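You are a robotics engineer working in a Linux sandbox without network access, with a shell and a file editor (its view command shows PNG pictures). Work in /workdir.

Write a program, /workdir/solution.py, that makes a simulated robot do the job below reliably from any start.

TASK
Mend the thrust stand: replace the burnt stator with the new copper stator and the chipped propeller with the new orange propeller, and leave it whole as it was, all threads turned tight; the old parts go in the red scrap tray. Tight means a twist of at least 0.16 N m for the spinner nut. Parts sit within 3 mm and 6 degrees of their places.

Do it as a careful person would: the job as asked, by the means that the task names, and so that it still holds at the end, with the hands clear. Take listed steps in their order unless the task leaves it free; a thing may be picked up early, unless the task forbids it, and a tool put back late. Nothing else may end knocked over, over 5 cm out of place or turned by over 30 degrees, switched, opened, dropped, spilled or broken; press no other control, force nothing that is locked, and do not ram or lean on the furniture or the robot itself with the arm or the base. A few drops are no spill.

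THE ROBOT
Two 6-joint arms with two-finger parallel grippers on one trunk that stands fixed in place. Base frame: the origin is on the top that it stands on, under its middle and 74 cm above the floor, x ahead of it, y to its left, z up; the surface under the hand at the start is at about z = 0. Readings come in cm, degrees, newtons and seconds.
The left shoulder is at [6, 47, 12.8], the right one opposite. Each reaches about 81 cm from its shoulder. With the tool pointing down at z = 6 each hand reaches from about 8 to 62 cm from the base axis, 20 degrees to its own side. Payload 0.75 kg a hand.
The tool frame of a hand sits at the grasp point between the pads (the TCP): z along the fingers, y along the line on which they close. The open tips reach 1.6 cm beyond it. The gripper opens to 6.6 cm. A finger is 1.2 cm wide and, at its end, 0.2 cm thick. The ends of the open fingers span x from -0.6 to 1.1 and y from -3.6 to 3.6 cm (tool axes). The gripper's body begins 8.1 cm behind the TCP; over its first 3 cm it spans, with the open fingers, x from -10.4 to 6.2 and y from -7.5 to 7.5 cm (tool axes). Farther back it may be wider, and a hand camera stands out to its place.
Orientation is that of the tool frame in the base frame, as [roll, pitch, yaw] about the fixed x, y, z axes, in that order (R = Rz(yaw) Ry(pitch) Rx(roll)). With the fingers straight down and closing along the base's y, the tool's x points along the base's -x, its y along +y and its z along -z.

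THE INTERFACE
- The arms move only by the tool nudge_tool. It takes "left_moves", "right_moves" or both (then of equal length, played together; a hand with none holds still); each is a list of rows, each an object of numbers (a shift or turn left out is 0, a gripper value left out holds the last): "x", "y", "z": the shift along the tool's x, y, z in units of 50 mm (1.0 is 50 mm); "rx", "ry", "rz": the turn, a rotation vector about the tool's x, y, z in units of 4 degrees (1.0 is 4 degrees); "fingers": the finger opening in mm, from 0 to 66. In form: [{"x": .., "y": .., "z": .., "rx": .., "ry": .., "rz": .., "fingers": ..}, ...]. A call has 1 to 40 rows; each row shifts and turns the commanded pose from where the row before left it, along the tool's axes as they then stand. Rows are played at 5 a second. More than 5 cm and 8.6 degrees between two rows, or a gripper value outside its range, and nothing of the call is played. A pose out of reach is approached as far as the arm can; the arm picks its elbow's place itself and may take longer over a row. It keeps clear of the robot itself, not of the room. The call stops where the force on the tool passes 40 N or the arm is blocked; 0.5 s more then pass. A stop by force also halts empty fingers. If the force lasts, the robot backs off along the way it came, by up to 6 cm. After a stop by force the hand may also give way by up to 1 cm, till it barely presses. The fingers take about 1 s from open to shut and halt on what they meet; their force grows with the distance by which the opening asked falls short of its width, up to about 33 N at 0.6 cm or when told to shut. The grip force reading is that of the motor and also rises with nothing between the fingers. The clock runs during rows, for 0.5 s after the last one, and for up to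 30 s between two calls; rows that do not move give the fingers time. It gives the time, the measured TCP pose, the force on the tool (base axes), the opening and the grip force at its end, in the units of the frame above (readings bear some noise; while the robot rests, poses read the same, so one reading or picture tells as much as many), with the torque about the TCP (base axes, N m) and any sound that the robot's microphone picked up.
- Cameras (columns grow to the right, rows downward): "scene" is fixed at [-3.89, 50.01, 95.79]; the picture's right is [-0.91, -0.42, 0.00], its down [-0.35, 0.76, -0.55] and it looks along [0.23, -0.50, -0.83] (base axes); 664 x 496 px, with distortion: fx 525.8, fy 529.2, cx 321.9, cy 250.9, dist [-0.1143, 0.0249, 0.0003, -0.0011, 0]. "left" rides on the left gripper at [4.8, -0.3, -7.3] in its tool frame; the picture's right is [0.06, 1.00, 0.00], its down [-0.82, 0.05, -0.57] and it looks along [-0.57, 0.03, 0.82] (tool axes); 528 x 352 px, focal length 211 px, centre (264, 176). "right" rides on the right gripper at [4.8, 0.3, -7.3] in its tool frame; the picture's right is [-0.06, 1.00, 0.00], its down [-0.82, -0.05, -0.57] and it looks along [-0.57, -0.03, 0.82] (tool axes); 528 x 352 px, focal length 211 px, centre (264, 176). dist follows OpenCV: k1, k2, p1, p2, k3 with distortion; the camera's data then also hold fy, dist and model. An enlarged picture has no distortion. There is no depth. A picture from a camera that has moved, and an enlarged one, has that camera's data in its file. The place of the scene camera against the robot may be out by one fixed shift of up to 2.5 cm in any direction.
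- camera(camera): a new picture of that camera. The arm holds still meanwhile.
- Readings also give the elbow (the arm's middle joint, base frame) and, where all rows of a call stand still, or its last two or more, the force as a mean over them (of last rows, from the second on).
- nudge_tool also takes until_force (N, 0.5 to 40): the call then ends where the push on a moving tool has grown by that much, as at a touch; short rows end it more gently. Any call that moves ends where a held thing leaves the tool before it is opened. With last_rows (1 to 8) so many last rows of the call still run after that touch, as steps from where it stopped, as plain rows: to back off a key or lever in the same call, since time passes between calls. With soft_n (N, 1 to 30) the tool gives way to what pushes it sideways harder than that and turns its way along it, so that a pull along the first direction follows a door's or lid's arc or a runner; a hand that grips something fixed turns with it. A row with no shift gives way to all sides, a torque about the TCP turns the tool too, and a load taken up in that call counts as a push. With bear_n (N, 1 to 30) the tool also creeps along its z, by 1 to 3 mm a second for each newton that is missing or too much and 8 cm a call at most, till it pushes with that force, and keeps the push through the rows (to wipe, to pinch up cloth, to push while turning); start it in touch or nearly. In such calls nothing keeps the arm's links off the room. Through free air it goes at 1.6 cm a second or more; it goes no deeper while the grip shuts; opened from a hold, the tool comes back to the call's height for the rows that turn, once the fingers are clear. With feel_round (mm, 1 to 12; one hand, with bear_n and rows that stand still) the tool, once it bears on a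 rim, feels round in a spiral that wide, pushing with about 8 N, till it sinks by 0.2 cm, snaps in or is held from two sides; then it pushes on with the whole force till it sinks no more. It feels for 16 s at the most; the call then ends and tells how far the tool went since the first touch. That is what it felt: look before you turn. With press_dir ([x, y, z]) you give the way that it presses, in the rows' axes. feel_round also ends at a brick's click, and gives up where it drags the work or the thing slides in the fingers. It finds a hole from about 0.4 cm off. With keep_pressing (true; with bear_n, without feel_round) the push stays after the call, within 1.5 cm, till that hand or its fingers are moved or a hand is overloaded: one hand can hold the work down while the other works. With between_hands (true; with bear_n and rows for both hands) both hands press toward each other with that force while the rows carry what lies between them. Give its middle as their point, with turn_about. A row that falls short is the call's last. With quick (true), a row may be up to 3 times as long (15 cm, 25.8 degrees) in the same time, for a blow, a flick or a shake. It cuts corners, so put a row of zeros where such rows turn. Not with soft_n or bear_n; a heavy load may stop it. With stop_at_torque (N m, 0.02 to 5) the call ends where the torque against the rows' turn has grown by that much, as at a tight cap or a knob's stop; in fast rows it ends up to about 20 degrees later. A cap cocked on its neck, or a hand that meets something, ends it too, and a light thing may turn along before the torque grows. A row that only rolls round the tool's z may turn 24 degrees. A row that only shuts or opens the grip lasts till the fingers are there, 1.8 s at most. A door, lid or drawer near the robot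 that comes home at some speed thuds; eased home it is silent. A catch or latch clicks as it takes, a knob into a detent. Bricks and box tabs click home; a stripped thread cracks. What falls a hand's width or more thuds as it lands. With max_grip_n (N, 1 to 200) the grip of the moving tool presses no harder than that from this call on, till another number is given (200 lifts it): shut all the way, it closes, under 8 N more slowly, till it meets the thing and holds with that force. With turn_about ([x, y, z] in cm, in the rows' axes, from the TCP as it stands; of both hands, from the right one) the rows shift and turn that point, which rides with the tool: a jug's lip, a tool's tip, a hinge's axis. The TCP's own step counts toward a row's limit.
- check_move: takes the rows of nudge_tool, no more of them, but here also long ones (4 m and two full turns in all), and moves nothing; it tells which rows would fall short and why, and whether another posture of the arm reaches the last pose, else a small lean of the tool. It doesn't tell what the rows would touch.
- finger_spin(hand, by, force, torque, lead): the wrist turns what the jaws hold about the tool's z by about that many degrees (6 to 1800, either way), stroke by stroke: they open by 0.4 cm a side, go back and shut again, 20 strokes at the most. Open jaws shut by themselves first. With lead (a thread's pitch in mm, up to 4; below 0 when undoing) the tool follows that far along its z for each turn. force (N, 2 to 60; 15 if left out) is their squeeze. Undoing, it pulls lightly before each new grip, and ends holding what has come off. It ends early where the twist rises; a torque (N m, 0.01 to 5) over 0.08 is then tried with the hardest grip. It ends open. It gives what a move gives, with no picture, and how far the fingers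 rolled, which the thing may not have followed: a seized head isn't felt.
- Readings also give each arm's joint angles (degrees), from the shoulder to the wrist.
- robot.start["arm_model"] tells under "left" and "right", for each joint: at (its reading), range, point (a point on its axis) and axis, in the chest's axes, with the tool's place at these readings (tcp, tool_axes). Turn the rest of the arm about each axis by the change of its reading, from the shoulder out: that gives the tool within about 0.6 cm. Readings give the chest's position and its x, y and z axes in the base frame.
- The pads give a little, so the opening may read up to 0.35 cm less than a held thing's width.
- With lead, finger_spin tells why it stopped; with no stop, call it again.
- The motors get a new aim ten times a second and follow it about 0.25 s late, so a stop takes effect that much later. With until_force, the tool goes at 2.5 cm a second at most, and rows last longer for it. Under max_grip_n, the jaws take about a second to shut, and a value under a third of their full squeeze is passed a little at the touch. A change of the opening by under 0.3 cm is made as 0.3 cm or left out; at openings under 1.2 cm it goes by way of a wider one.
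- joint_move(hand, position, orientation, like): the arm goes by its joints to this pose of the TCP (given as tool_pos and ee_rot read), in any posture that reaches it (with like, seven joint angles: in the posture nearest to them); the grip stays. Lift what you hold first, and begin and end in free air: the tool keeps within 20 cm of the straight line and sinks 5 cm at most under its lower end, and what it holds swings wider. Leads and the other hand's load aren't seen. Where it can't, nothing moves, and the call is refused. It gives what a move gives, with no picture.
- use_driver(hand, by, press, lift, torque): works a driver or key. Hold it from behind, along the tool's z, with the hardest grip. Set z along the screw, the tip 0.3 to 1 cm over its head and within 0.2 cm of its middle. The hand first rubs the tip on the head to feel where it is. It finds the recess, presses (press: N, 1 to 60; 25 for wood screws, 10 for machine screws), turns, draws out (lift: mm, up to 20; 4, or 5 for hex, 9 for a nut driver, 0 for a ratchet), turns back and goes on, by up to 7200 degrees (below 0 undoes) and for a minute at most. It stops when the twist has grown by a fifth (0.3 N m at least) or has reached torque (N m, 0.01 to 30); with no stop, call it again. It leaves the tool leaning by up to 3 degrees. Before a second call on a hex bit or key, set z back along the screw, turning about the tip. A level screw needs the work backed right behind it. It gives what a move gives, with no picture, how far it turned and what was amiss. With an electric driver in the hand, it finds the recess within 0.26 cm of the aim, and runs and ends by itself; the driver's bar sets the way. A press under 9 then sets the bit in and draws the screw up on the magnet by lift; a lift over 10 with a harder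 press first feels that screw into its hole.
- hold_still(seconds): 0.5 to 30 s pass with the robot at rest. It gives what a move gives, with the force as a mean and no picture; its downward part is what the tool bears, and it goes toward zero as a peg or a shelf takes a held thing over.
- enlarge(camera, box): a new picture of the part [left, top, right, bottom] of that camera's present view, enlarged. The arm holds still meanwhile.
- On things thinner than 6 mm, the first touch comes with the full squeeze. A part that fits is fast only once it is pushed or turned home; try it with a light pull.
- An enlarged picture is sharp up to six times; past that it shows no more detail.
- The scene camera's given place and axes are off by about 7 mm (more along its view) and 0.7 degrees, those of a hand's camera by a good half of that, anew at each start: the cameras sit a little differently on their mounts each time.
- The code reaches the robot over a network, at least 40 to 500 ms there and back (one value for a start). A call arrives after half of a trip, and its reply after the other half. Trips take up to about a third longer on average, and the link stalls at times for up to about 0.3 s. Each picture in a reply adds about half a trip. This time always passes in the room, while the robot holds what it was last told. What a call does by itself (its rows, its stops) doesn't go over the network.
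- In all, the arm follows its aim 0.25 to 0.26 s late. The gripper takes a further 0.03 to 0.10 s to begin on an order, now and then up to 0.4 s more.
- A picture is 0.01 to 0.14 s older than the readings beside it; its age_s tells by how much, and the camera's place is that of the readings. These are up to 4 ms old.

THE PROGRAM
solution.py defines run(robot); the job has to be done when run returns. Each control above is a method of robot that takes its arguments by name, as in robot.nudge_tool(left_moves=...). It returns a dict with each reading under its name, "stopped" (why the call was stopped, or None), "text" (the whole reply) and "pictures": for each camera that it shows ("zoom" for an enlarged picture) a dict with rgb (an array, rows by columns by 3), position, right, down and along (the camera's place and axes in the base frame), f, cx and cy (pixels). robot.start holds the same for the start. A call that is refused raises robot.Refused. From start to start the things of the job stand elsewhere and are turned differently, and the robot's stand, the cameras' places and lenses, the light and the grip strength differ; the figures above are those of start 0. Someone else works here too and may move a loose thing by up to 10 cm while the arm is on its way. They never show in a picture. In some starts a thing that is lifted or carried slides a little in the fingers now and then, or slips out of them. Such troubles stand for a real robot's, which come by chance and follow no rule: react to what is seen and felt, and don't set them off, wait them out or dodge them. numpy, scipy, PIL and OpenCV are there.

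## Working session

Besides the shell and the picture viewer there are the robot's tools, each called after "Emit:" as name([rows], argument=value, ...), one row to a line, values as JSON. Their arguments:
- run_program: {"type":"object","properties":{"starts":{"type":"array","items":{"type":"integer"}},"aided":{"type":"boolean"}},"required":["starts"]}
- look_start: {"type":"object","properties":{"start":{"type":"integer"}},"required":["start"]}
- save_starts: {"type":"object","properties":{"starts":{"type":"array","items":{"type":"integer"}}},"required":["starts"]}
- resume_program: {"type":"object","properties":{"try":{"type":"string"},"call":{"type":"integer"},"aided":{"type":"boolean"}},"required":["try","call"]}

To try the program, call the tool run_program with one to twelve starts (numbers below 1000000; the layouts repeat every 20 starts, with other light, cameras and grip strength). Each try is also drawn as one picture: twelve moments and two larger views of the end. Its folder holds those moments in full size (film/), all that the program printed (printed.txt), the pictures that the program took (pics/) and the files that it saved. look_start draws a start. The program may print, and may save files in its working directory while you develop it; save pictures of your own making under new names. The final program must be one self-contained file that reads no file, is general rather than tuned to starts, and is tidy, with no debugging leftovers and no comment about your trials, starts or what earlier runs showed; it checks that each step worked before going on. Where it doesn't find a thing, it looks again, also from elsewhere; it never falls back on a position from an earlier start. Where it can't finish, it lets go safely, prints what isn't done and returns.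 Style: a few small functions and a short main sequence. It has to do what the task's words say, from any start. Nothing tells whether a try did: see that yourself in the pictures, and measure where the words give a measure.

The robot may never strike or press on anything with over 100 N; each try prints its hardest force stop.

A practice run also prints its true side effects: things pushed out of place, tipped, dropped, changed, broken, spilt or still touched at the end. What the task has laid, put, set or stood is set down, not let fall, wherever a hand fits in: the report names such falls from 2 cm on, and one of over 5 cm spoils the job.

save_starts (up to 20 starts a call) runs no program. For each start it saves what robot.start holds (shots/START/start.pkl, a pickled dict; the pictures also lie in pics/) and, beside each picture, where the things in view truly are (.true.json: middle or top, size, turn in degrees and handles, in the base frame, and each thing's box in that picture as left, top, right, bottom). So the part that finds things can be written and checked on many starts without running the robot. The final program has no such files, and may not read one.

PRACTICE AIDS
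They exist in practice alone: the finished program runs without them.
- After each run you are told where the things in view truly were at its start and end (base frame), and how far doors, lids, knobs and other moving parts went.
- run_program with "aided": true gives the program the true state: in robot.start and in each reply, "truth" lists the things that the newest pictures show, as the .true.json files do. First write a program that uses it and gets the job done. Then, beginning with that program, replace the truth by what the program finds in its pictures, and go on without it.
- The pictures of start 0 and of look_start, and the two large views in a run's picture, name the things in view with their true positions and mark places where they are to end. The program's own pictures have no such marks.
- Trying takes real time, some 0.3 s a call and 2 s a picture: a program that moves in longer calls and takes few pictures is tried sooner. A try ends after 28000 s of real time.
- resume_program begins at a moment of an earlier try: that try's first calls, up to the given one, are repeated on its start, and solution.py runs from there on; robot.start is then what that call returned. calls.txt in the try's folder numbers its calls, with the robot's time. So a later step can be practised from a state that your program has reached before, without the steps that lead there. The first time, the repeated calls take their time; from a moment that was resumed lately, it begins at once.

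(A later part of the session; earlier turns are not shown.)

```bash
cd /workdir; cut -c1-200 runs/012_start0/out.txt | awk '$1>=290' | grep -v "plan\|pick ->\|approach ->\|over_shaft ->" | sed 's/  */ /g' | head -150
```

```text
 292 settle <[31.50 -8.16 16.90] 30.0 t0.6> 0.200 0.050 -> None miss [-0.04 0.03 0.02] tilt 0.2 F [1.9, 2.3, 2.3]
 293 enter right <[31.21 -8.32 6.78] -1.0 t0.0> 14.200 -> True foot <[31.17 -8.26 13.44] -1.0 t0.3> at <[31.23 -8.22 14.19] 30.0 t0.7> gap 4.09 F [1.9, 2.1, 1.2] M [-0.11, 0.15, 0.02]
 297 settle <[31.50 -8.16 12.20] 30.0 t0.6> 0.200 0.050 -> None miss [-0.01 -0.00 -0.05] tilt 0.2 F [0.3, 1.0, 1.7]
 298 enter right <[31.21 -8.32 6.78] -1.0 t0.0> 9.500 -> True foot <[31.27 -8.20 9.07] -1.1 t0.4> at <[31.33 -8.16 9.82] 30.0 t0.6> gap 4.09 F [1.6, 2.3, 1.8] M [-0.16, 0.09, 0.0]
 302 > mount motor bell t=597.5
 302 > pick motor bell <[31.20 -8.30 6.80] -1.0 t0.0> range(0, 360, 60) (left, right) t=597.5
 302 > approach right motor bell <[-0.12 0.22 3.25] 120.0 t0.0> t=597.5
 307 inspect right motor bell <[ 46.16 -27.79 -0.17] -0.5 t0.0> 1.200 -> <[ 46.15 -27.79 -0.18] -0.5 t0.0> score 0.75 truth [ 45.10 -27.30 0.05] yaw -90.0 tilt 0
 309 inspect right motor bell <[ 46.15 -27.79 -0.18] -0.5 t0.0> 0.500 -> <[ 46.13 -27.79 -0.18] -0.3 t0.0> score 0.79 truth [ 45.10 -27.30 0.05] yaw -90.0 tilt 0
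 310 settle <[ 46.00 -27.58 3.07] 119.7 t0.0> -> None miss [ 0.04 0.04 0.06] tilt 0.1 F [2.9, 0.5, 2.8]
 311 shut_on motor bell -> True at <[ 46.08 -27.80 1.29] 119.4 t0.2> gap 5.14 F [1.3, -0.4, 5.6] M [0.0, 0.09, -0.01]
 313 inspect right motor bell <[ 45.90 -27.91 1.14] -1.2 t1.0> 0.700 0.900 3.000 -> <[ 45.93 -27.80 1.27] -1.1 t1.1> score 0.73 truth [ 45.00 -27.40 1.55] yaw -90.0 tilt 1
 313 > slide_on right <[31.20 -8.30 6.80] -1.0 t0.0> t=
 313 > over_shaft right <[31.20 -8.30 6.80] -1.0 t0.0> t=
 317 sight right -> (<[31.24 -8.41 -0.00] -1.0 t0.0>, view) score 0.61 d [ 0.03 -0.11 -0.00]
 318 inspect right motor bell <[27.76 -8.91 15.15] -1.2 t0.3> 0.700 0.900 3.000 -> <[27.76 -8.95 15.14] -1.1 t0.1> score 0.72 truth [26.50 -8.60 15.15] yaw -91.0 tilt 1
 326 settle <[31.13 -8.21 14.79] 118.8 t0.6> 0.200 0.050 -> None miss [ 0.01 0.00 -0.26] tilt 0.4 F [0.5, 1.5, 1.3]
 327 enter right <[31.24 -8.41 6.80] -1.0 t0.0> 11.300 -> True foot <[31.23 -8.37 10.86] -1.0 t0.3> at <[31.25 -8.40 12.41] 118.8 t0.6> gap 5.14 F [-1.4, 0.7, 2.9] M [-0.18, 0.06, 0.0]
 331 > mount knurled drive hub t=652.1
 331 > pick knurled drive hub <[31.20 -8.30 10.10] -1.0 t0.0> range(0, 360, 30) (left, right) t=652.1
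 331 > approach right knurled drive hub <[ 0.25 0.00 1.95] -0.0 t0.0> t=652.1
 336 inspect right knurled drive hub <[ 25.67 -27.53 -0.12] 0.0 t0.0> 1.200 -> <[ 25.69 -27.53 -0.11] 0.0 t0.0> score 0.66 truth [ 24.70 -27.40 0.00] yaw -85.0 tilt 0
 338 inspect right knurled drive hub <[ 25.69 -27.53 -0.11] 0.0 t0.0> 0.500 -> <[ 25.68 -27.51 -0.11] 0.0 t0.0> score 0.65 truth [ 24.70 -27.40 0.00] yaw -85.0 tilt 0
 339 settle <[ 25.93 -27.51 1.84] -0.0 t0.0> -> None miss [ 0.02 0.04 0.01] tilt 0.3 F [0.7, 0.3, 3.7]
 340 shut_on knurled drive hub -> True at <[ 25.71 -27.52 0.07] -0.2 t0.2> gap 2.27 F [1.1, 1.7, 8.5] M [-0.06, 0.17, -0.02]
 342 inspect right knurled drive hub <[ 25.65 -27.67 1.88] 0.4 t0.8> 0.700 0.900 3.000 -> <[ 25.63 -27.62 2.03] 0.4 t0.4> score 0.61 truth [ 24.60 -27.50 2.10] yaw -85.0 tilt 1
 342 > slide_on right <[31.20 -8.30 10.10] -1.0 t0.0> t=
 342 > over_shaft right <[31.20 -8.30 10.10] -1.0 t0.0> t=
 346 sight right -> (<[31.18 -8.25 0.17] -1.0 t0.0>, view) score 0.73 d [-0.03 0.05 0.17]
 347 inspect right knurled drive hub <[ 32.29 -10.13 15.15] -1.0 t0.1> 0.700 0.900 3.000 -> <[ 32.29 -10.13 15.12] -1.0 t0.0> score 0.61 truth [31.00 -9.90 15.20] yaw -86.0 tilt 1
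 355 settle <[31.42 -8.26 16.37] -1.3 t0.7> 0.200 0.050 -> None miss [-0.05 0.01 -0.38] tilt 0.7 F [-2.5, -3.9, -0.2]
 356 enter right <[31.18 -8.25 10.27] -1.0 t0.0> 14.200 -> False foot <[31.21 -8.12 13.90] -0.9 t0.5> at <[31.22 -8.13 14.12] -1.2 t1.1> gap 2.27 F [1.2, 2.7, 3.1] M [-0.11, 0.12, 0.01]
 358 inspect right knurled drive hub <[31.38 -8.07 14.99] -0.9 t0.7> 0.700 0.900 3.000 -> <[31.37 -8.08 15.07] -0.9 t0.7> score 0.61 truth [30.10 -7.90 15.10] yaw -86.0 tilt 1
 358 > over_shaft right <[31.20 -8.30 10.10] -1.0 t0.0> t=
 362 sight right -> (<[31.17 -8.25 0.16] -1.0 t0.0>, view) score 0.70 d [-0.03 0.05 0.16]
 363 inspect right knurled drive hub <[ 32.22 -10.41 15.16] -1.1 t0.3> 0.700 0.900 3.000 -> <[ 32.22 -10.41 15.13] -1.1 t0.3> score 0.61 truth [ 31.00 -10.20 15.20] yaw -86.0 tilt 1
 367 settle <[31.42 -8.26 16.35] -1.4 t1.0> 0.200 0.050 -> None miss [-0.00 -0.01 -0.23] tilt 0.4 F [1.4, 2.1, 2.0]
 368 enter right <[31.17 -8.25 10.26] -1.0 t0.0> 14.200 -> True foot <[31.20 -8.23 13.80] -1.3 t0.4> at <[31.23 -8.24 14.00] -1.7 t1.2> gap 2.27 F [2.4, 2.8, 4.2] M [-0.1, 0.14, 0.0]
 372 > mount new orange propeller t=715.4
 372 > pick new orange propeller <[31.20 -8.30 11.30] 89.0 t0.0> range(0, 360, 180) (left, right) t=715.4
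 372 > approach right new orange propeller <[ 0.25 0.00 2.00] -0.0 t0.0> t=715.4
 378 inspect right new orange propeller <[ 33.96 -29.99 -0.17] 54.9 t0.0> 1.200 -> <[ 33.85 -29.97 -0.11] 54.5 t0.0> score 0.66 truth [ 32.90 -29.70 0.05] yaw -126.0 tilt 0
 381 inspect right new orange propeller <[ 33.85 -29.97 -0.11] 54.5 t0.0> 0.500 -> <[ 33.86 -29.97 -0.13] 54.1 t0.0> score 0.65 truth [ 32.90 -29.70 0.05] yaw -126.0 tilt 0
 384 settle <[ 34.00 -29.77 1.87] 54.1 t0.0> -> None miss [-0.02 0.04 -0.21] tilt 0.5 F [0.3, 0.8, 2.1]
 385 shut_on new orange propeller -> True at <[ 33.80 -29.95 -0.06] 54.3 t0.5> gap 1.89 F [2.6, 1.2, 5.0] M [-0.05, 0.13, 0.01]
 387 inspect right new orange propeller <[ 33.84 -29.97 1.89] 54.1 t0.2> 0.700 0.900 3.000 -> <[ 33.82 -29.92 1.96] 54.1 t0.4> score 0.57 truth [ 32.90 -29.70 2.15] yaw -126.0 tilt 0
 387 > slide_on right <[31.20 -8.30 11.30] 89.0 t0.0> t=
 387 > over_shaft right <[31.20 -8.30 11.30] 89.0 t0.0> t=
 391 sight right -> (<[31.17 -8.47 0.14] -1.0 t0.0>, view) score 0.68 d [-0.03 -0.17 0.14]
 392 inspect right new orange propeller <[29.29 -7.37 14.88] 89.2 t0.2> 0.700 0.900 3.000 -> <[29.29 -7.39 14.85] 89.2 t1.0> score 0.56 truth [28.10 -7.00 14.95] yaw -91.0 tilt 1
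 399 settle <[31.16 -8.25 16.26] 89.1 t0.8> 0.200 0.050 -> None miss [-0.03 0.02 -0.11] tilt 0.4 F [0.2, 0.7, -2.5]
 400 enter right <[31.17 -8.47 11.44] 89.0 t0.0> 14.200 -> False foot <[31.15 -8.31 13.89] 89.2 t0.9> at <[31.16 -8.33 14.00] 89.3 t1.6> gap 1.89 F [4.5, 6.9, 2.9] M [-0.23, 0.05, 0.01]
 402 inspect right new orange propeller <[31.13 -8.25 14.99] 89.3 t0.9> 0.700 0.900 3.000 -> <[31.14 -8.21 15.13] 89.3 t1.3> score 0.57 truth [29.90 -7.80 15.15] yaw -90.0 tilt 2
 402 > over_shaft right <[31.20 -8.30 11.30] 89.0 t0.0> t=
 406 sight right -> (<[31.12 -8.45 0.19] -1.0 t0.0>, view) score 0.69 d [-0.08 -0.14 0.19]
 407 inspect right new orange propeller <[29.27 -7.21 15.06] 89.1 t0.0> 0.700 0.900 3.000 -> <[29.27 -7.21 15.02] 89.1 t0.4> score 0.56 truth [28.10 -6.90 15.05] yaw -91.0 tilt 1
 414 settle <[31.12 -8.23 16.27] 89.1 t0.7> 0.200 0.050 -> None miss [-0.07 0.11 0.03] tilt 1.1 F [2.9, 6.0, 0.0]
 415 enter right <[31.12 -8.45 11.49] 89.0 t0.0> 14.200 -> False foot <[31.10 -8.29 14.04] 88.9 t1.5> at <[31.10 -8.32 14.16] 89.0 t1.8> gap 1.89 F [5.8, 8.1, 5.0] M [-0.18, 0.08, -0.02]
 417 inspect right new orange propeller <[31.04 -8.36 14.96] 88.9 t1.3> 0.700 0.900 3.000 -> <[31.07 -8.41 15.04] 88.9 t0.8> score 0.56 truth [29.90 -8.00 15.05] yaw -91.0 tilt 2
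 417 > over_shaft right <[31.20 -8.30 11.30] 89.0 t0.0> t=
 421 sight right -> (<[31.16 -8.38 0.03] -1.0 t0.0>, view) score 0.66 d [-0.04 -0.08 0.03]
 422 inspect right new orange propeller <[29.31 -7.23 15.16] 88.9 t0.1> 0.700 0.900 3.000 -> <[29.31 -7.23 15.12] 88.9 t0.3> score 0.55 truth [28.10 -6.90 15.15] yaw -91.0 tilt 1
 428 settle <[31.16 -8.17 16.27] 89.1 t0.7> 0.200 0.050 -> None miss [ 0.02 0.01 -0.10] tilt 0.2 F [2.7, 4.4, 2.2]
 429 enter right <[31.16 -8.38 11.33] 89.0 t0.0> 14.200 -> True foot <[31.15 -8.34 13.82] 89.2 t0.1> at <[31.15 -8.36 13.94] 89.3 t0.7> gap 1.89 F [1.4, 2.7, 2.3] M [-0.18, 0.0, 0.01]
 433 > mount red prop washer t=800.3
 433 > pick red prop washer <[31.20 -8.30 12.40] -1.0 t0.0> range(0, 360, 30) (left, right) t=800.3
 433 > approach right red prop washer <[ 0.00 0.25 1.85] 90.0 t0.0> t=800.3
 438 inspect right red prop washer <[16.60 -1.01 0.10] 0.0 t0.0> 1.200 -> <[16.58 -1.16 0.12] 0.0 t0.0> score 0.76 truth [15.40 -1.00 0.05] yaw -89.0 tilt 0
 440 inspect right red prop washer <[16.58 -1.16 0.12] 0.0 t0.0> 0.500 -> <[16.55 -1.16 0.10] 0.0 t0.0> score 0.77 truth [15.40 -1.00 0.05] yaw -89.0 tilt 0
 442 settle <[16.55 -0.91 1.95] 90.0 t0.0> -> None miss [ 0.05 -0.04 -0.14] tilt 0.3 F [-0.7, 1.8, 2.4]
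 443 shut_on red prop washer -> True at <[16.56 -1.21 0.14] 89.8 t0.4> gap 2.69 F [-1.1, -1.2, 5.4] M [0.06, -0.02, 0.0]
 445 inspect right red prop washer <[16.52 -1.22 1.65] -0.1 t0.4> 0.700 0.900 3.000 -> <[16.56 -1.15 1.71] -0.1 t0.2> score 0.76 truth [15.40 -1.00 1.65] yaw -89.0 tilt 0
 445 > slide_on right <[31.20 -8.30 12.40] -1.0 t0.0> t=
 445 > over_shaft right <[31.20 -8.30 12.40] -1.0 t0.0> t=
 449 sight right -> (<[30.90 -8.87 -0.08] -1.0 t0.0>, view) score 0.28 d [-0.30 -0.57 -0.08]
 450 inspect right red prop washer <[28.82 -7.23 15.10] -0.7 t0.4> 0.700 0.900 3.000 -> <[28.82 -7.24 15.10] -0.7 t0.7> score 0.76 truth [27.60 -6.90 15.15] yaw -89.0 tilt 0
 455 settle <[30.90 -8.70 16.20] 88.8 t0.4> 0.200 0.050 -> None miss [-0.02 -0.04 0.16] tilt 0.5 F [4.1, 5.8, 1.4]
 456 enter right <[30.90 -8.87 12.32] -1.0 t0.0> 14.200 -> False foot <[30.95 -8.74 14.11] -1.0 t1.0> at <[30.95 -8.83 14.15] 88.8 t0.6> gap 2.69 F [2.6, 4.3, 15.9] M [-0.14, 0.1, 0.01]
 458 inspect right red prop washer <[31.02 -8.72 14.84] -1.0 t1.0> 0.700 0.900 3.000 -> <[31.04 -8.73 14.89] -1.0 t1.3> score 0.70 truth [29.80 -8.40 14.95] yaw -89.0 tilt 1
 458 > over_shaft right <[31.20 -8.30 12.40] -1.0 t0.0> t=
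 462 sight right -> (<[31.11 -8.46 0.22] -1.0 t0.0>, view) score 0.63 d [-0.09 -0.16 0.22]
 463 inspect right red prop washer <[28.81 -7.34 14.97] -0.9 t0.1> 0.700 0.900 3.000 -> <[28.79 -7.34 14.96] -0.9 t0.6> score 0.75 truth [27.60 -7.00 14.95] yaw -89.0 tilt 1
 470 settle <[31.12 -8.29 16.19] 88.8 t0.5> 0.200 0.050 -> None miss [ 0.03 0.03 -0.18] tilt 0.4 F [0.2, 0.0, 1.9]
 471 enter right <[31.11 -8.46 12.62] -1.0 t0.0> 14.200 -> True foot <[31.21 -8.33 13.75] -0.7 t0.3> at <[31.21 -8.42 13.79] 89.1 t0.4> gap 2.69 F [0.8, 2.3, 3.3] M [-0.11, 0.13, -0.01]
 475 > screw_on t=860.7
 475 > pick spinner nut <[31.20 -8.30 14.00] -1.0 t0.0> range(0, 360, 30) (right) t=860.7
 475 > approach right spinner nut <[-0.00 -0.10 2.10] -90.0 t0.0> t=860.7
 480 inspect right spinner nut <[17.07 -9.69 -0.06] 165.8 t0.0> 1.200 -> <[17.07 -9.70 -0.10] 165.8 t0.0> score 0.48 truth [16.00 -9.50 0.00] yaw 5.0 tilt 0
 482 inspect right spinner nut <[17.07 -9.70 -0.10] 165.8 t0.0> 0.500 -> <[17.05 -9.66 -0.04] 165.8 t0.0> score 0.55 truth [16.00 -9.50 0.00] yaw 5.0 tilt 0
 485 settle <[17.07 -9.57 2.06] 75.8 t0.0> -> None miss [-0.07 0.01 -0.26] tilt 0.2 F [0.5, 3.5, 2.0]
 486 shut_on spinner nut -> True at <[16.95 -9.78 0.13] 75.9 t0.2> gap 2.48 F [0.5, 2.5, 4.1] M [-0.12, 0.07, 0.04]
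 488 inspect right spinner nut <[17.13 -9.65 2.04] 165.7 t0.2> 0.700 0.900 3.000 -> <[17.12 -9.59 2.06] 165.7 t1.1> score 0.50 truth [16.00 -9.50 2.10] yaw 8.0 tilt 0
 488 > start_thread right <[31.20 -8.30 14.00] -1.0 t0.0> t=
 488 > over_shaft right <[31.20 -8.30 14.00] -63.2 t0.0> t=
 492 sight right -> (<[31.39 -8.40 -0.02] -1.0 t0.0>, view) score 0.57 d [ 0.19 -0.09 -0.02]
 493 inspect right spinner nut <[ 31.47 -10.82 15.14] -63.2 t0.3> 0.700 0.900 3.000 -> <[ 31.48 -10.82 15.11] -63.2 t0.8> score 0.61 truth [ 30.10 -10.40 15.30] yaw 139.0 tilt 1
 497 settle <[31.38 -8.41 16.37] -153.1 t1.5> 0.200 0.050 -> None miss [ 0.03 0.00 -0.40] tilt 0.3 F [0.6, 0.2, 1.4]
 498 enter right <[31.39 -8.40 13.98] -63.2 t0.0> 14.200 -> False foot <[31.49 -8.27 13.99] -63.2 t0.4> at <[31.68 -8.21 14.20] -153.1 t1.1> gap 2.48 F [2.8, 5.7, 13.1] M [-0.24, 0.1, 0.0]
 499 roll 150 12 -> True q6 149.4 at <[31.40 -8.12 13.85] -92.5 t2.0> gap 2.48 F [0.8, 1.0, 7.9] M [-0.08, 0.25, 0.06]
 501 comes_off right -> False at <[31.41 -8.14 13.86] -92.7 t2.2> gap 2.48 F [6.8, 9.3, 2.0] M [-0.26, 0.25, -0.02]
 502 > grip_nut right 13.896 -150 t=908.9
 503 roll -150 -> True q6 -149.4 at <[31.53 -8.36 13.92] -154.0 t1.8> gap 4.20 F [3.3, 5.8, -1.0] M [-0.02, 0.04, 0.0]
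 504 inspect right spinner nut <[31.20 -8.30 13.90] -1.0 t0.0> 0.600 0.600 -> <[31.33 -8.42 13.65] -1.0 t0.0> score 0.63 truth [30.00 -8.00 13.80] yaw -160.0 tilt 0
 511 settle <[31.24 -8.47 15.75] -153.3 t0.0> 0.250 -> None miss [-0.01 0.00 -0.45] tilt 0.5 F [0.7, 0.5, 1.5]
 512 shut_on spinner nut -> True at <[31.50 -8.33 13.64] -153.5 t0.4> gap 2.66 F [2.5, 4.7, 6.3] M [-0.1, 0.15, 0.0]
 513 roll 150 20 -> True q6 149.5 at <[31.39 -8.14 13.54] -92.7 t0.5> gap 2.66 F [-1.5, -1.3, 0.1] M [0.07, 0.13, 0.01]
 514 > grip_nut right 13.792 -150 t=930.1
 515 roll -150 -> True q6 -149.5 at <[31.57 -8.39 13.51] -153.8 t0.4> gap 4.17 F [1.2, -0.3, 1.1] M [-0.09, 0.09, -0.02]
 516 inspect right spinner nut <[31.20 -8.30 13.79] -1.0 t0.0> 0.600 0.600 -> <[31.36 -8.42 13.56] -1.0 t0.0> score 0.65 truth [30.00 -8.00 13.70] yaw -100.0 tilt 0
 519 settle <[31.27 -8.47 15.66] -153.3 t0.0> 0.250 -> None miss [ 0.07 -0.02 -0.04] tilt 0.4 F [-0.1, -0.8, 2.2]
 520 shut_on spinner nut -> True at <[31.52 -8.30 13.89] -153.5 t0.3> gap 2.62 F [0.3, 2.1, 7.6] M [-0.19, -0.01, -0.01]
 521 roll 150 20 -> True q6 149.3 at <[31.42 -8.13 13.75] -92.6 t0.2> gap 2.62 F [-0.3, 2.0, 5.0] M [0.03, 0.0, 0.04]
 522 > grip_nut right 13.688 -150 t=946.3
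 523 roll -150 -> True q6 -149.8 at <[31.55 -8.45 13.63] -153.5 t0.3> gap 4.20 F [0.5, 1.9, 1.1] M [0.01, -0.03, 0.0]
 524 inspect right spinner nut <[31.20 -8.30 13.69] -1.0 t0.0> 0.600 0.600 -> <[31.33 -8.41 13.46] -1.0 t0.0> score 0.63 truth [30.00 -8.00 13.60] yaw -34.0 tilt 0
 527 settle <[31.24 -8.46 15.56] -153.3 t0.0> 0.250 -> None miss [-0.05 -0.02 -0.12] tilt 0.3 F [-0.8, -0.4, 1.9]
 528 shut_on spinner nut -> True at <[31.45 -8.35 13.70] -153.4 t0.3> gap 2.55 F [1.7, 3.8, 8.9] M [-0.2, 0.02, 0.0]
 529 roll 150 20 -> True q6 149.3 at <[31.41 -8.18 13.60] -92.6 t0.3> gap 2.48 F [1.7, 4.2, 11.1] M [-0.16, -0.12, 0.02]
 530 > grip_nut right 13.583 -150 t=962.7
 531 roll -150 -> True q6 -149.7 at <[31.49 -8.45 13.51] -153.6 t0.3> gap 4.20 F [-1.1, -3.2, 0.1] M [0.12, -0.13, -0.02]
 532 inspect right spinner nut <[31.20 -8.30 13.58] -1.0 t0.0> 0.600 0.600 -> <[31.34 -8.40 13.35] -1.0 t0.0> score 0.61 truth [30.00 -8.00 13.50] yaw 22.0 tilt 0
 541 settle <[31.25 -8.44 15.45] -153.3 t0.0> 0.250 -> None miss [-0.06 -0.04 -0.48] tilt 0.6 F [0.2, 1.4, 2.6]
 542 shut_on spinner nut -> True at <[31.40 -8.40 13.15] -153.2 t0.9> gap 2.66 F [-0.9, -2.0, 3.2] M [0.19, -0.07, 0.02]
 543 roll 150 20 -> True q6 149.5 at <[31.40 -8.25 13.02] -92.5 t1.2> gap 2.66 F [0.5, -0.6, 4.4] M [0.11, 0.11, 0.01]
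 544 > grip_nut right 13.479 -150 t=988.6
 545 roll -150 -> True q6 -149.6 at <[31.38 -8.44 12.84] -153.4 t1.2> gap 4.17 F [2.0, 3.4, 1.6] M [-0.18, 0.06, 0.0]
 546 inspect right spinner nut <[31.20 -8.30 13.48] -1.0 t0.0> 0.600 0.600 -> <[31.34 -8.42 13.26] -1.0 t0.0> score 0.63 truth [30.00 -8.00 13.40] yaw 81.0 tilt 0
 549 settle <[31.25 -8.46 15.36] -153.3 t0.0> 0.250 -> None miss [-0.00 0.00 0.03] tilt 0.2 F [6.1, 9.2, 2.4]
 550 shut_on spinner nut -> True at <[31.48 -8.36 13.73] -153.5 t0.2> gap 2.66 F [5.6, 9.3, 1.2] M [-0.12, 0.14, 0.04]
 551 roll 150 20 -> True q6 149.9 at <[31.44 -8.13 13.63] -92.9 t0.6> gap 2.59 F [6.3, 8.8, 0.2] M [-0.2, 0.1, 0.06]
 552 > grip_nut right 13.375 -150 t=1005.3
 553 roll -150 -> True q6 -149.0 at <[31.53 -8.44 13.65] -154.1 t0.6> gap 4.20 F [5.9, 9.3, 2.1] M [-0.15, 0.1, 0.0]
 554 inspect right spinner nut <[31.20 -8.30 13.38] -1.0 t0.0> 0.600 0.600 -> <[31.36 -8.40 13.15] -1.0 t0.0> score 0.62 truth [30.00 -8.00 13.30] yaw 148.0 tilt 0
 555 settle <[31.27 -8.45 15.25] -153.3 t0.0> 0.250 -> None miss [ 0.04 -0.05 0.04] tilt 1.0 F [4.7, 7.6, 1.9]
 556 shut_on spinner nut -> True at <[31.54 -8.30 13.57] -153.8 t1.0> gap 2.59 F [5.9, 8.0, 2.1] M [-0.03, 0.14, 0.0]
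 558 roll 150 4 -> True q6 149.9 at <[31.43 -8.09 13.43] -92.9 t1.3> gap 2.52 F [4.1, 8.0, 0.2] M [-0.07, 0.02, 0.03]
 559 > grip_nut right 13.271 -150 t=1031.9
 560 roll -150 -> True q6 -149.2 at <[31.38 -8.59 13.51] -153.9 t0.5> gap 4.20 F [-0.4, -1.9, -2.7] M [0.1, -0.11, -0.02]
 561 inspect right spinner nut <[31.20 -8.30 13.27] -1.0 t0.0> 0.600 0.600 -> <[31.36 -8.40 13.06] -1.0 t0.0> score 0.60 truth [30.00 -8.00 13.20] yaw -157.0 tilt 0
 562 settle <[31.27 -8.44 15.16] -153.3 t0.0> 0.250 -> None miss [ 0.03 -0.02 -0.01] tilt 1.4 F [6.6, 9.6, 2.6]
 563 shut_on spinner nut -> True at <[31.52 -8.34 13.50] -154.0 t1.4> gap 2.69 F [5.5, 7.4, -0.4] M [-0.06, 0.28, 0.02]
 565 roll 150 4 -> False q6 47.5 at <[31.05 -8.20 13.55] 9.6 t2.0> gap 2.66 F [-2.1, -2.9, -0.4] M [0.0, 0.01, -0.17]
```

View /workdir/runs/012_start0/film.png

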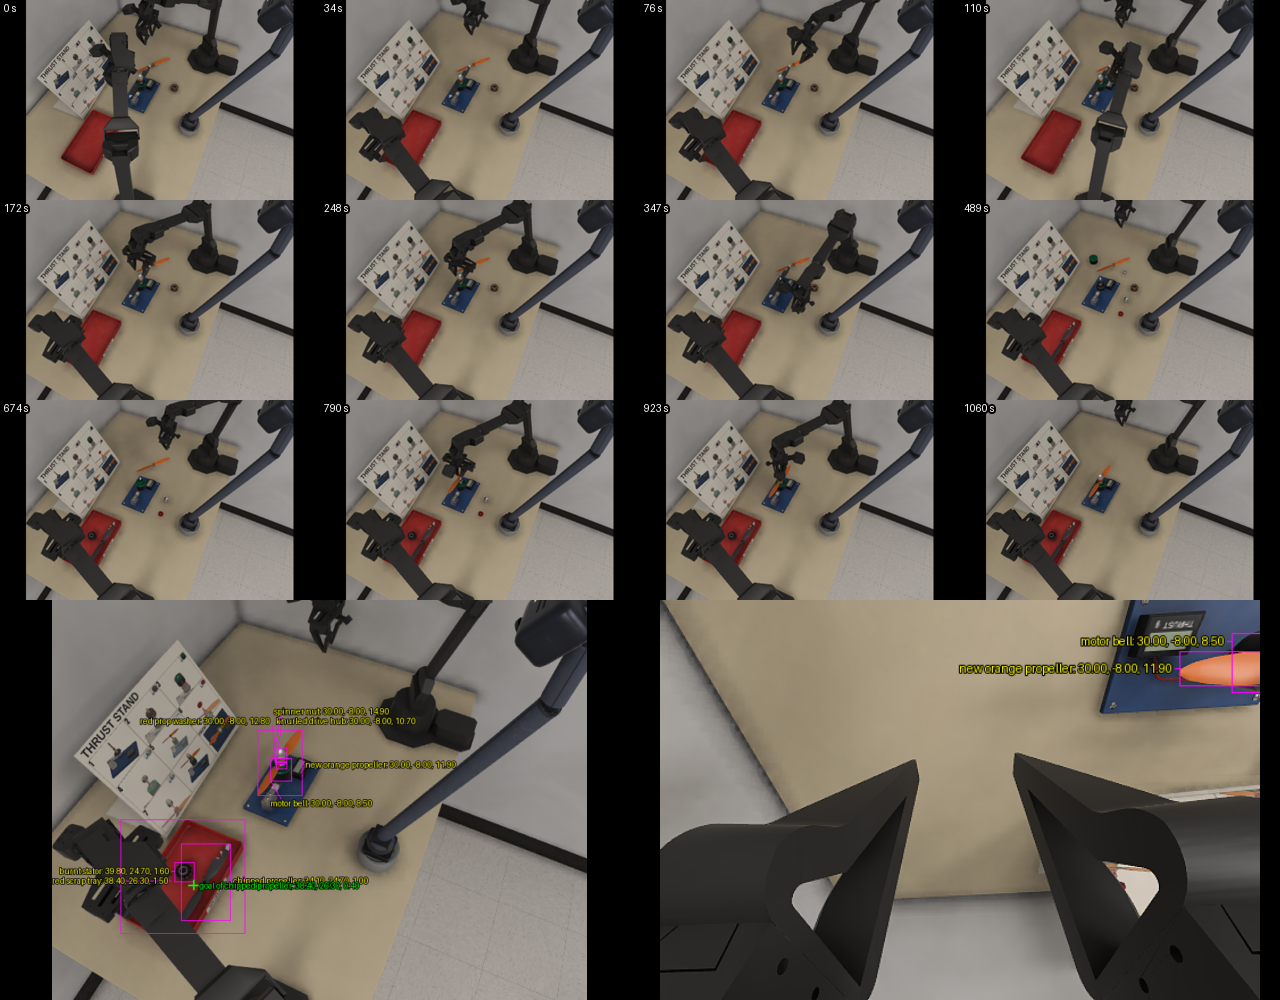

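```bash
cd /workdir; ls runs/012_start0; tail -3 runs/012_start0/calls.txt | cut -c1-300; python3 - <<'E'
import pickle
L=pickle.load(open('runs/012_start0/log.pkl','rb'))
for i in range(562,568):
    n,k,x=L[i]; print(i,n,[(a,len(b) if isinstance(b,list) else b) for a,b in k.items()],x.get('right_moment'),x.get('right_joint angles'),x.get('sound'))
print(L[565][2]['text']); print([t for t in L[560][2]['truth'] if 'nut' in t['name']], [t['name'] for t in L[560][2]['truth']])
E
```

```text
calls.txt
film
film.png
log.pkl
out.txt
pics
printed.txt
solution.py
567 1055.1 s nudge_tool
568 1056.1 s nudge_tool
569 1060.1 s nudge_tool
562 nudge_tool [('right_moves', 2)] [-0.12, 0.11, 0.02] [57.1, 19.7, 0.0, 77.1, 0.9, 84.2, -148.9] None
563 nudge_tool [('right_moves', 2)] [-0.06, 0.28, 0.02] [57.2, 19.7, 0.0, 77.2, 0.8, 84.1, -148.8] None
564 nudge_tool [('right_moves', 40), ('stop_at_torque', 0.22)] [-0.08, -0.14, 0.05] [57.0, 19.6, 0.0, 77.3, 0.9, 83.4, 10.2] None
565 nudge_tool [('right_moves', 35), ('stop_at_torque', 0.22)] [0.0, 0.01, -0.17] [57.0, 19.5, 0.0, 77.4, 0.9, 83.5, 47.5] None
566 nudge_tool [('right_moves', 2)] [0.12, -0.01, 0.01] [57.0, 19.5, 0.0, 77.4, 0.9, 83.5, 47.1] None
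567 nudge_tool [('right_moves', 5)] [0.14, -0.06, 0.01] [56.9, 19.2, 0.0, 70.8, 0.9, 90.8, 46.6] None
time_s: 1051.7
left_tool_pos: [31.94, 36.86, 27.16]
left_ee_rot: [-173.7, 1.8, -175.9]
left_force: [0.0, -0.3, 0.3]
left_moment: [-0.02, 0.0, 0.02]
left_finger_gap: 5.77
left_grip_force: 0.2
left_joint angles: [17.6, -17.5, 0.0, 100.2, 5.2, 93.3, 22.1]
left_elbow: [2.79, 48.01, 43.22]
right_tool_pos: [30.4, -8.83, 15.54]
right_ee_rot: [179.7, -0.8, -170.6]
right_force: [-2.1, -2.9, -0.4]
right_moment: [0.0, 0.01, -0.17]
right_finger_gap: 2.66
right_grip_force: 32.8
right_joint angles: [57.0, 19.5, 0.0, 77.4, 0.9, 83.5, 47.5]
right_elbow: [14.51, -33.9, 39.1]
right joints allow a turn about the tool's z of: [120.0, -220.0]
chest position: [0.0, 0.0, 12.8]
chest axes: [[1.0, 0.0, 0.0], [0.0, 1.0, 0.0], [0.0, 0.0, 1.0]]
stopped in row 10 (right hand): the torque grew by the amount asked; the commanded pose is now the measured one
[{'name': 'spinner nut', 'centre': [30.0, -8.0, 14.9], 'size': [2.8, 2.8, 3.4], 'yaw': -157.0, 'tilt': 0, 'foot_top_z': [13.2, 16.6]}] ['new copper stator', 'motor bell', 'knurled drive hub', 'new orange propeller', 'red prop washer', 'spinner nut', 'chipped propeller', 'red scrap tray', 'red scrap tray', 'thrust stand leaflet']
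```

```bash
cd /workdir && ls && wc -l src/*.py dev/*.py
```

```text
__pycache__
dev
out.txt
pics
runs
shots
solution.py
src
start0
  315 src/a_base.py
  275 src/b_arm.py
  234 src/c_bench.py
  221 src/d_job.py
   10 dev/an1.py
    8 dev/an2.py
   56 dev/base.py
   33 dev/bundle.py
   31 dev/calib.py
   20 dev/common.py
  267 dev/core_v1.py
   51 dev/debug.py
   31 dev/exp1.py
   45 dev/exp2.py
   23 dev/exp3.py
   53 dev/fing.py
   49 dev/fit.py
   19 dev/fric.py
   38 dev/geo.py
   14 dev/mont.py
   17 dev/offline.py
   29 dev/poses.py
   20 dev/replay.py
   44 dev/vis.py
   28 dev/wrap.py
 1931 total
```

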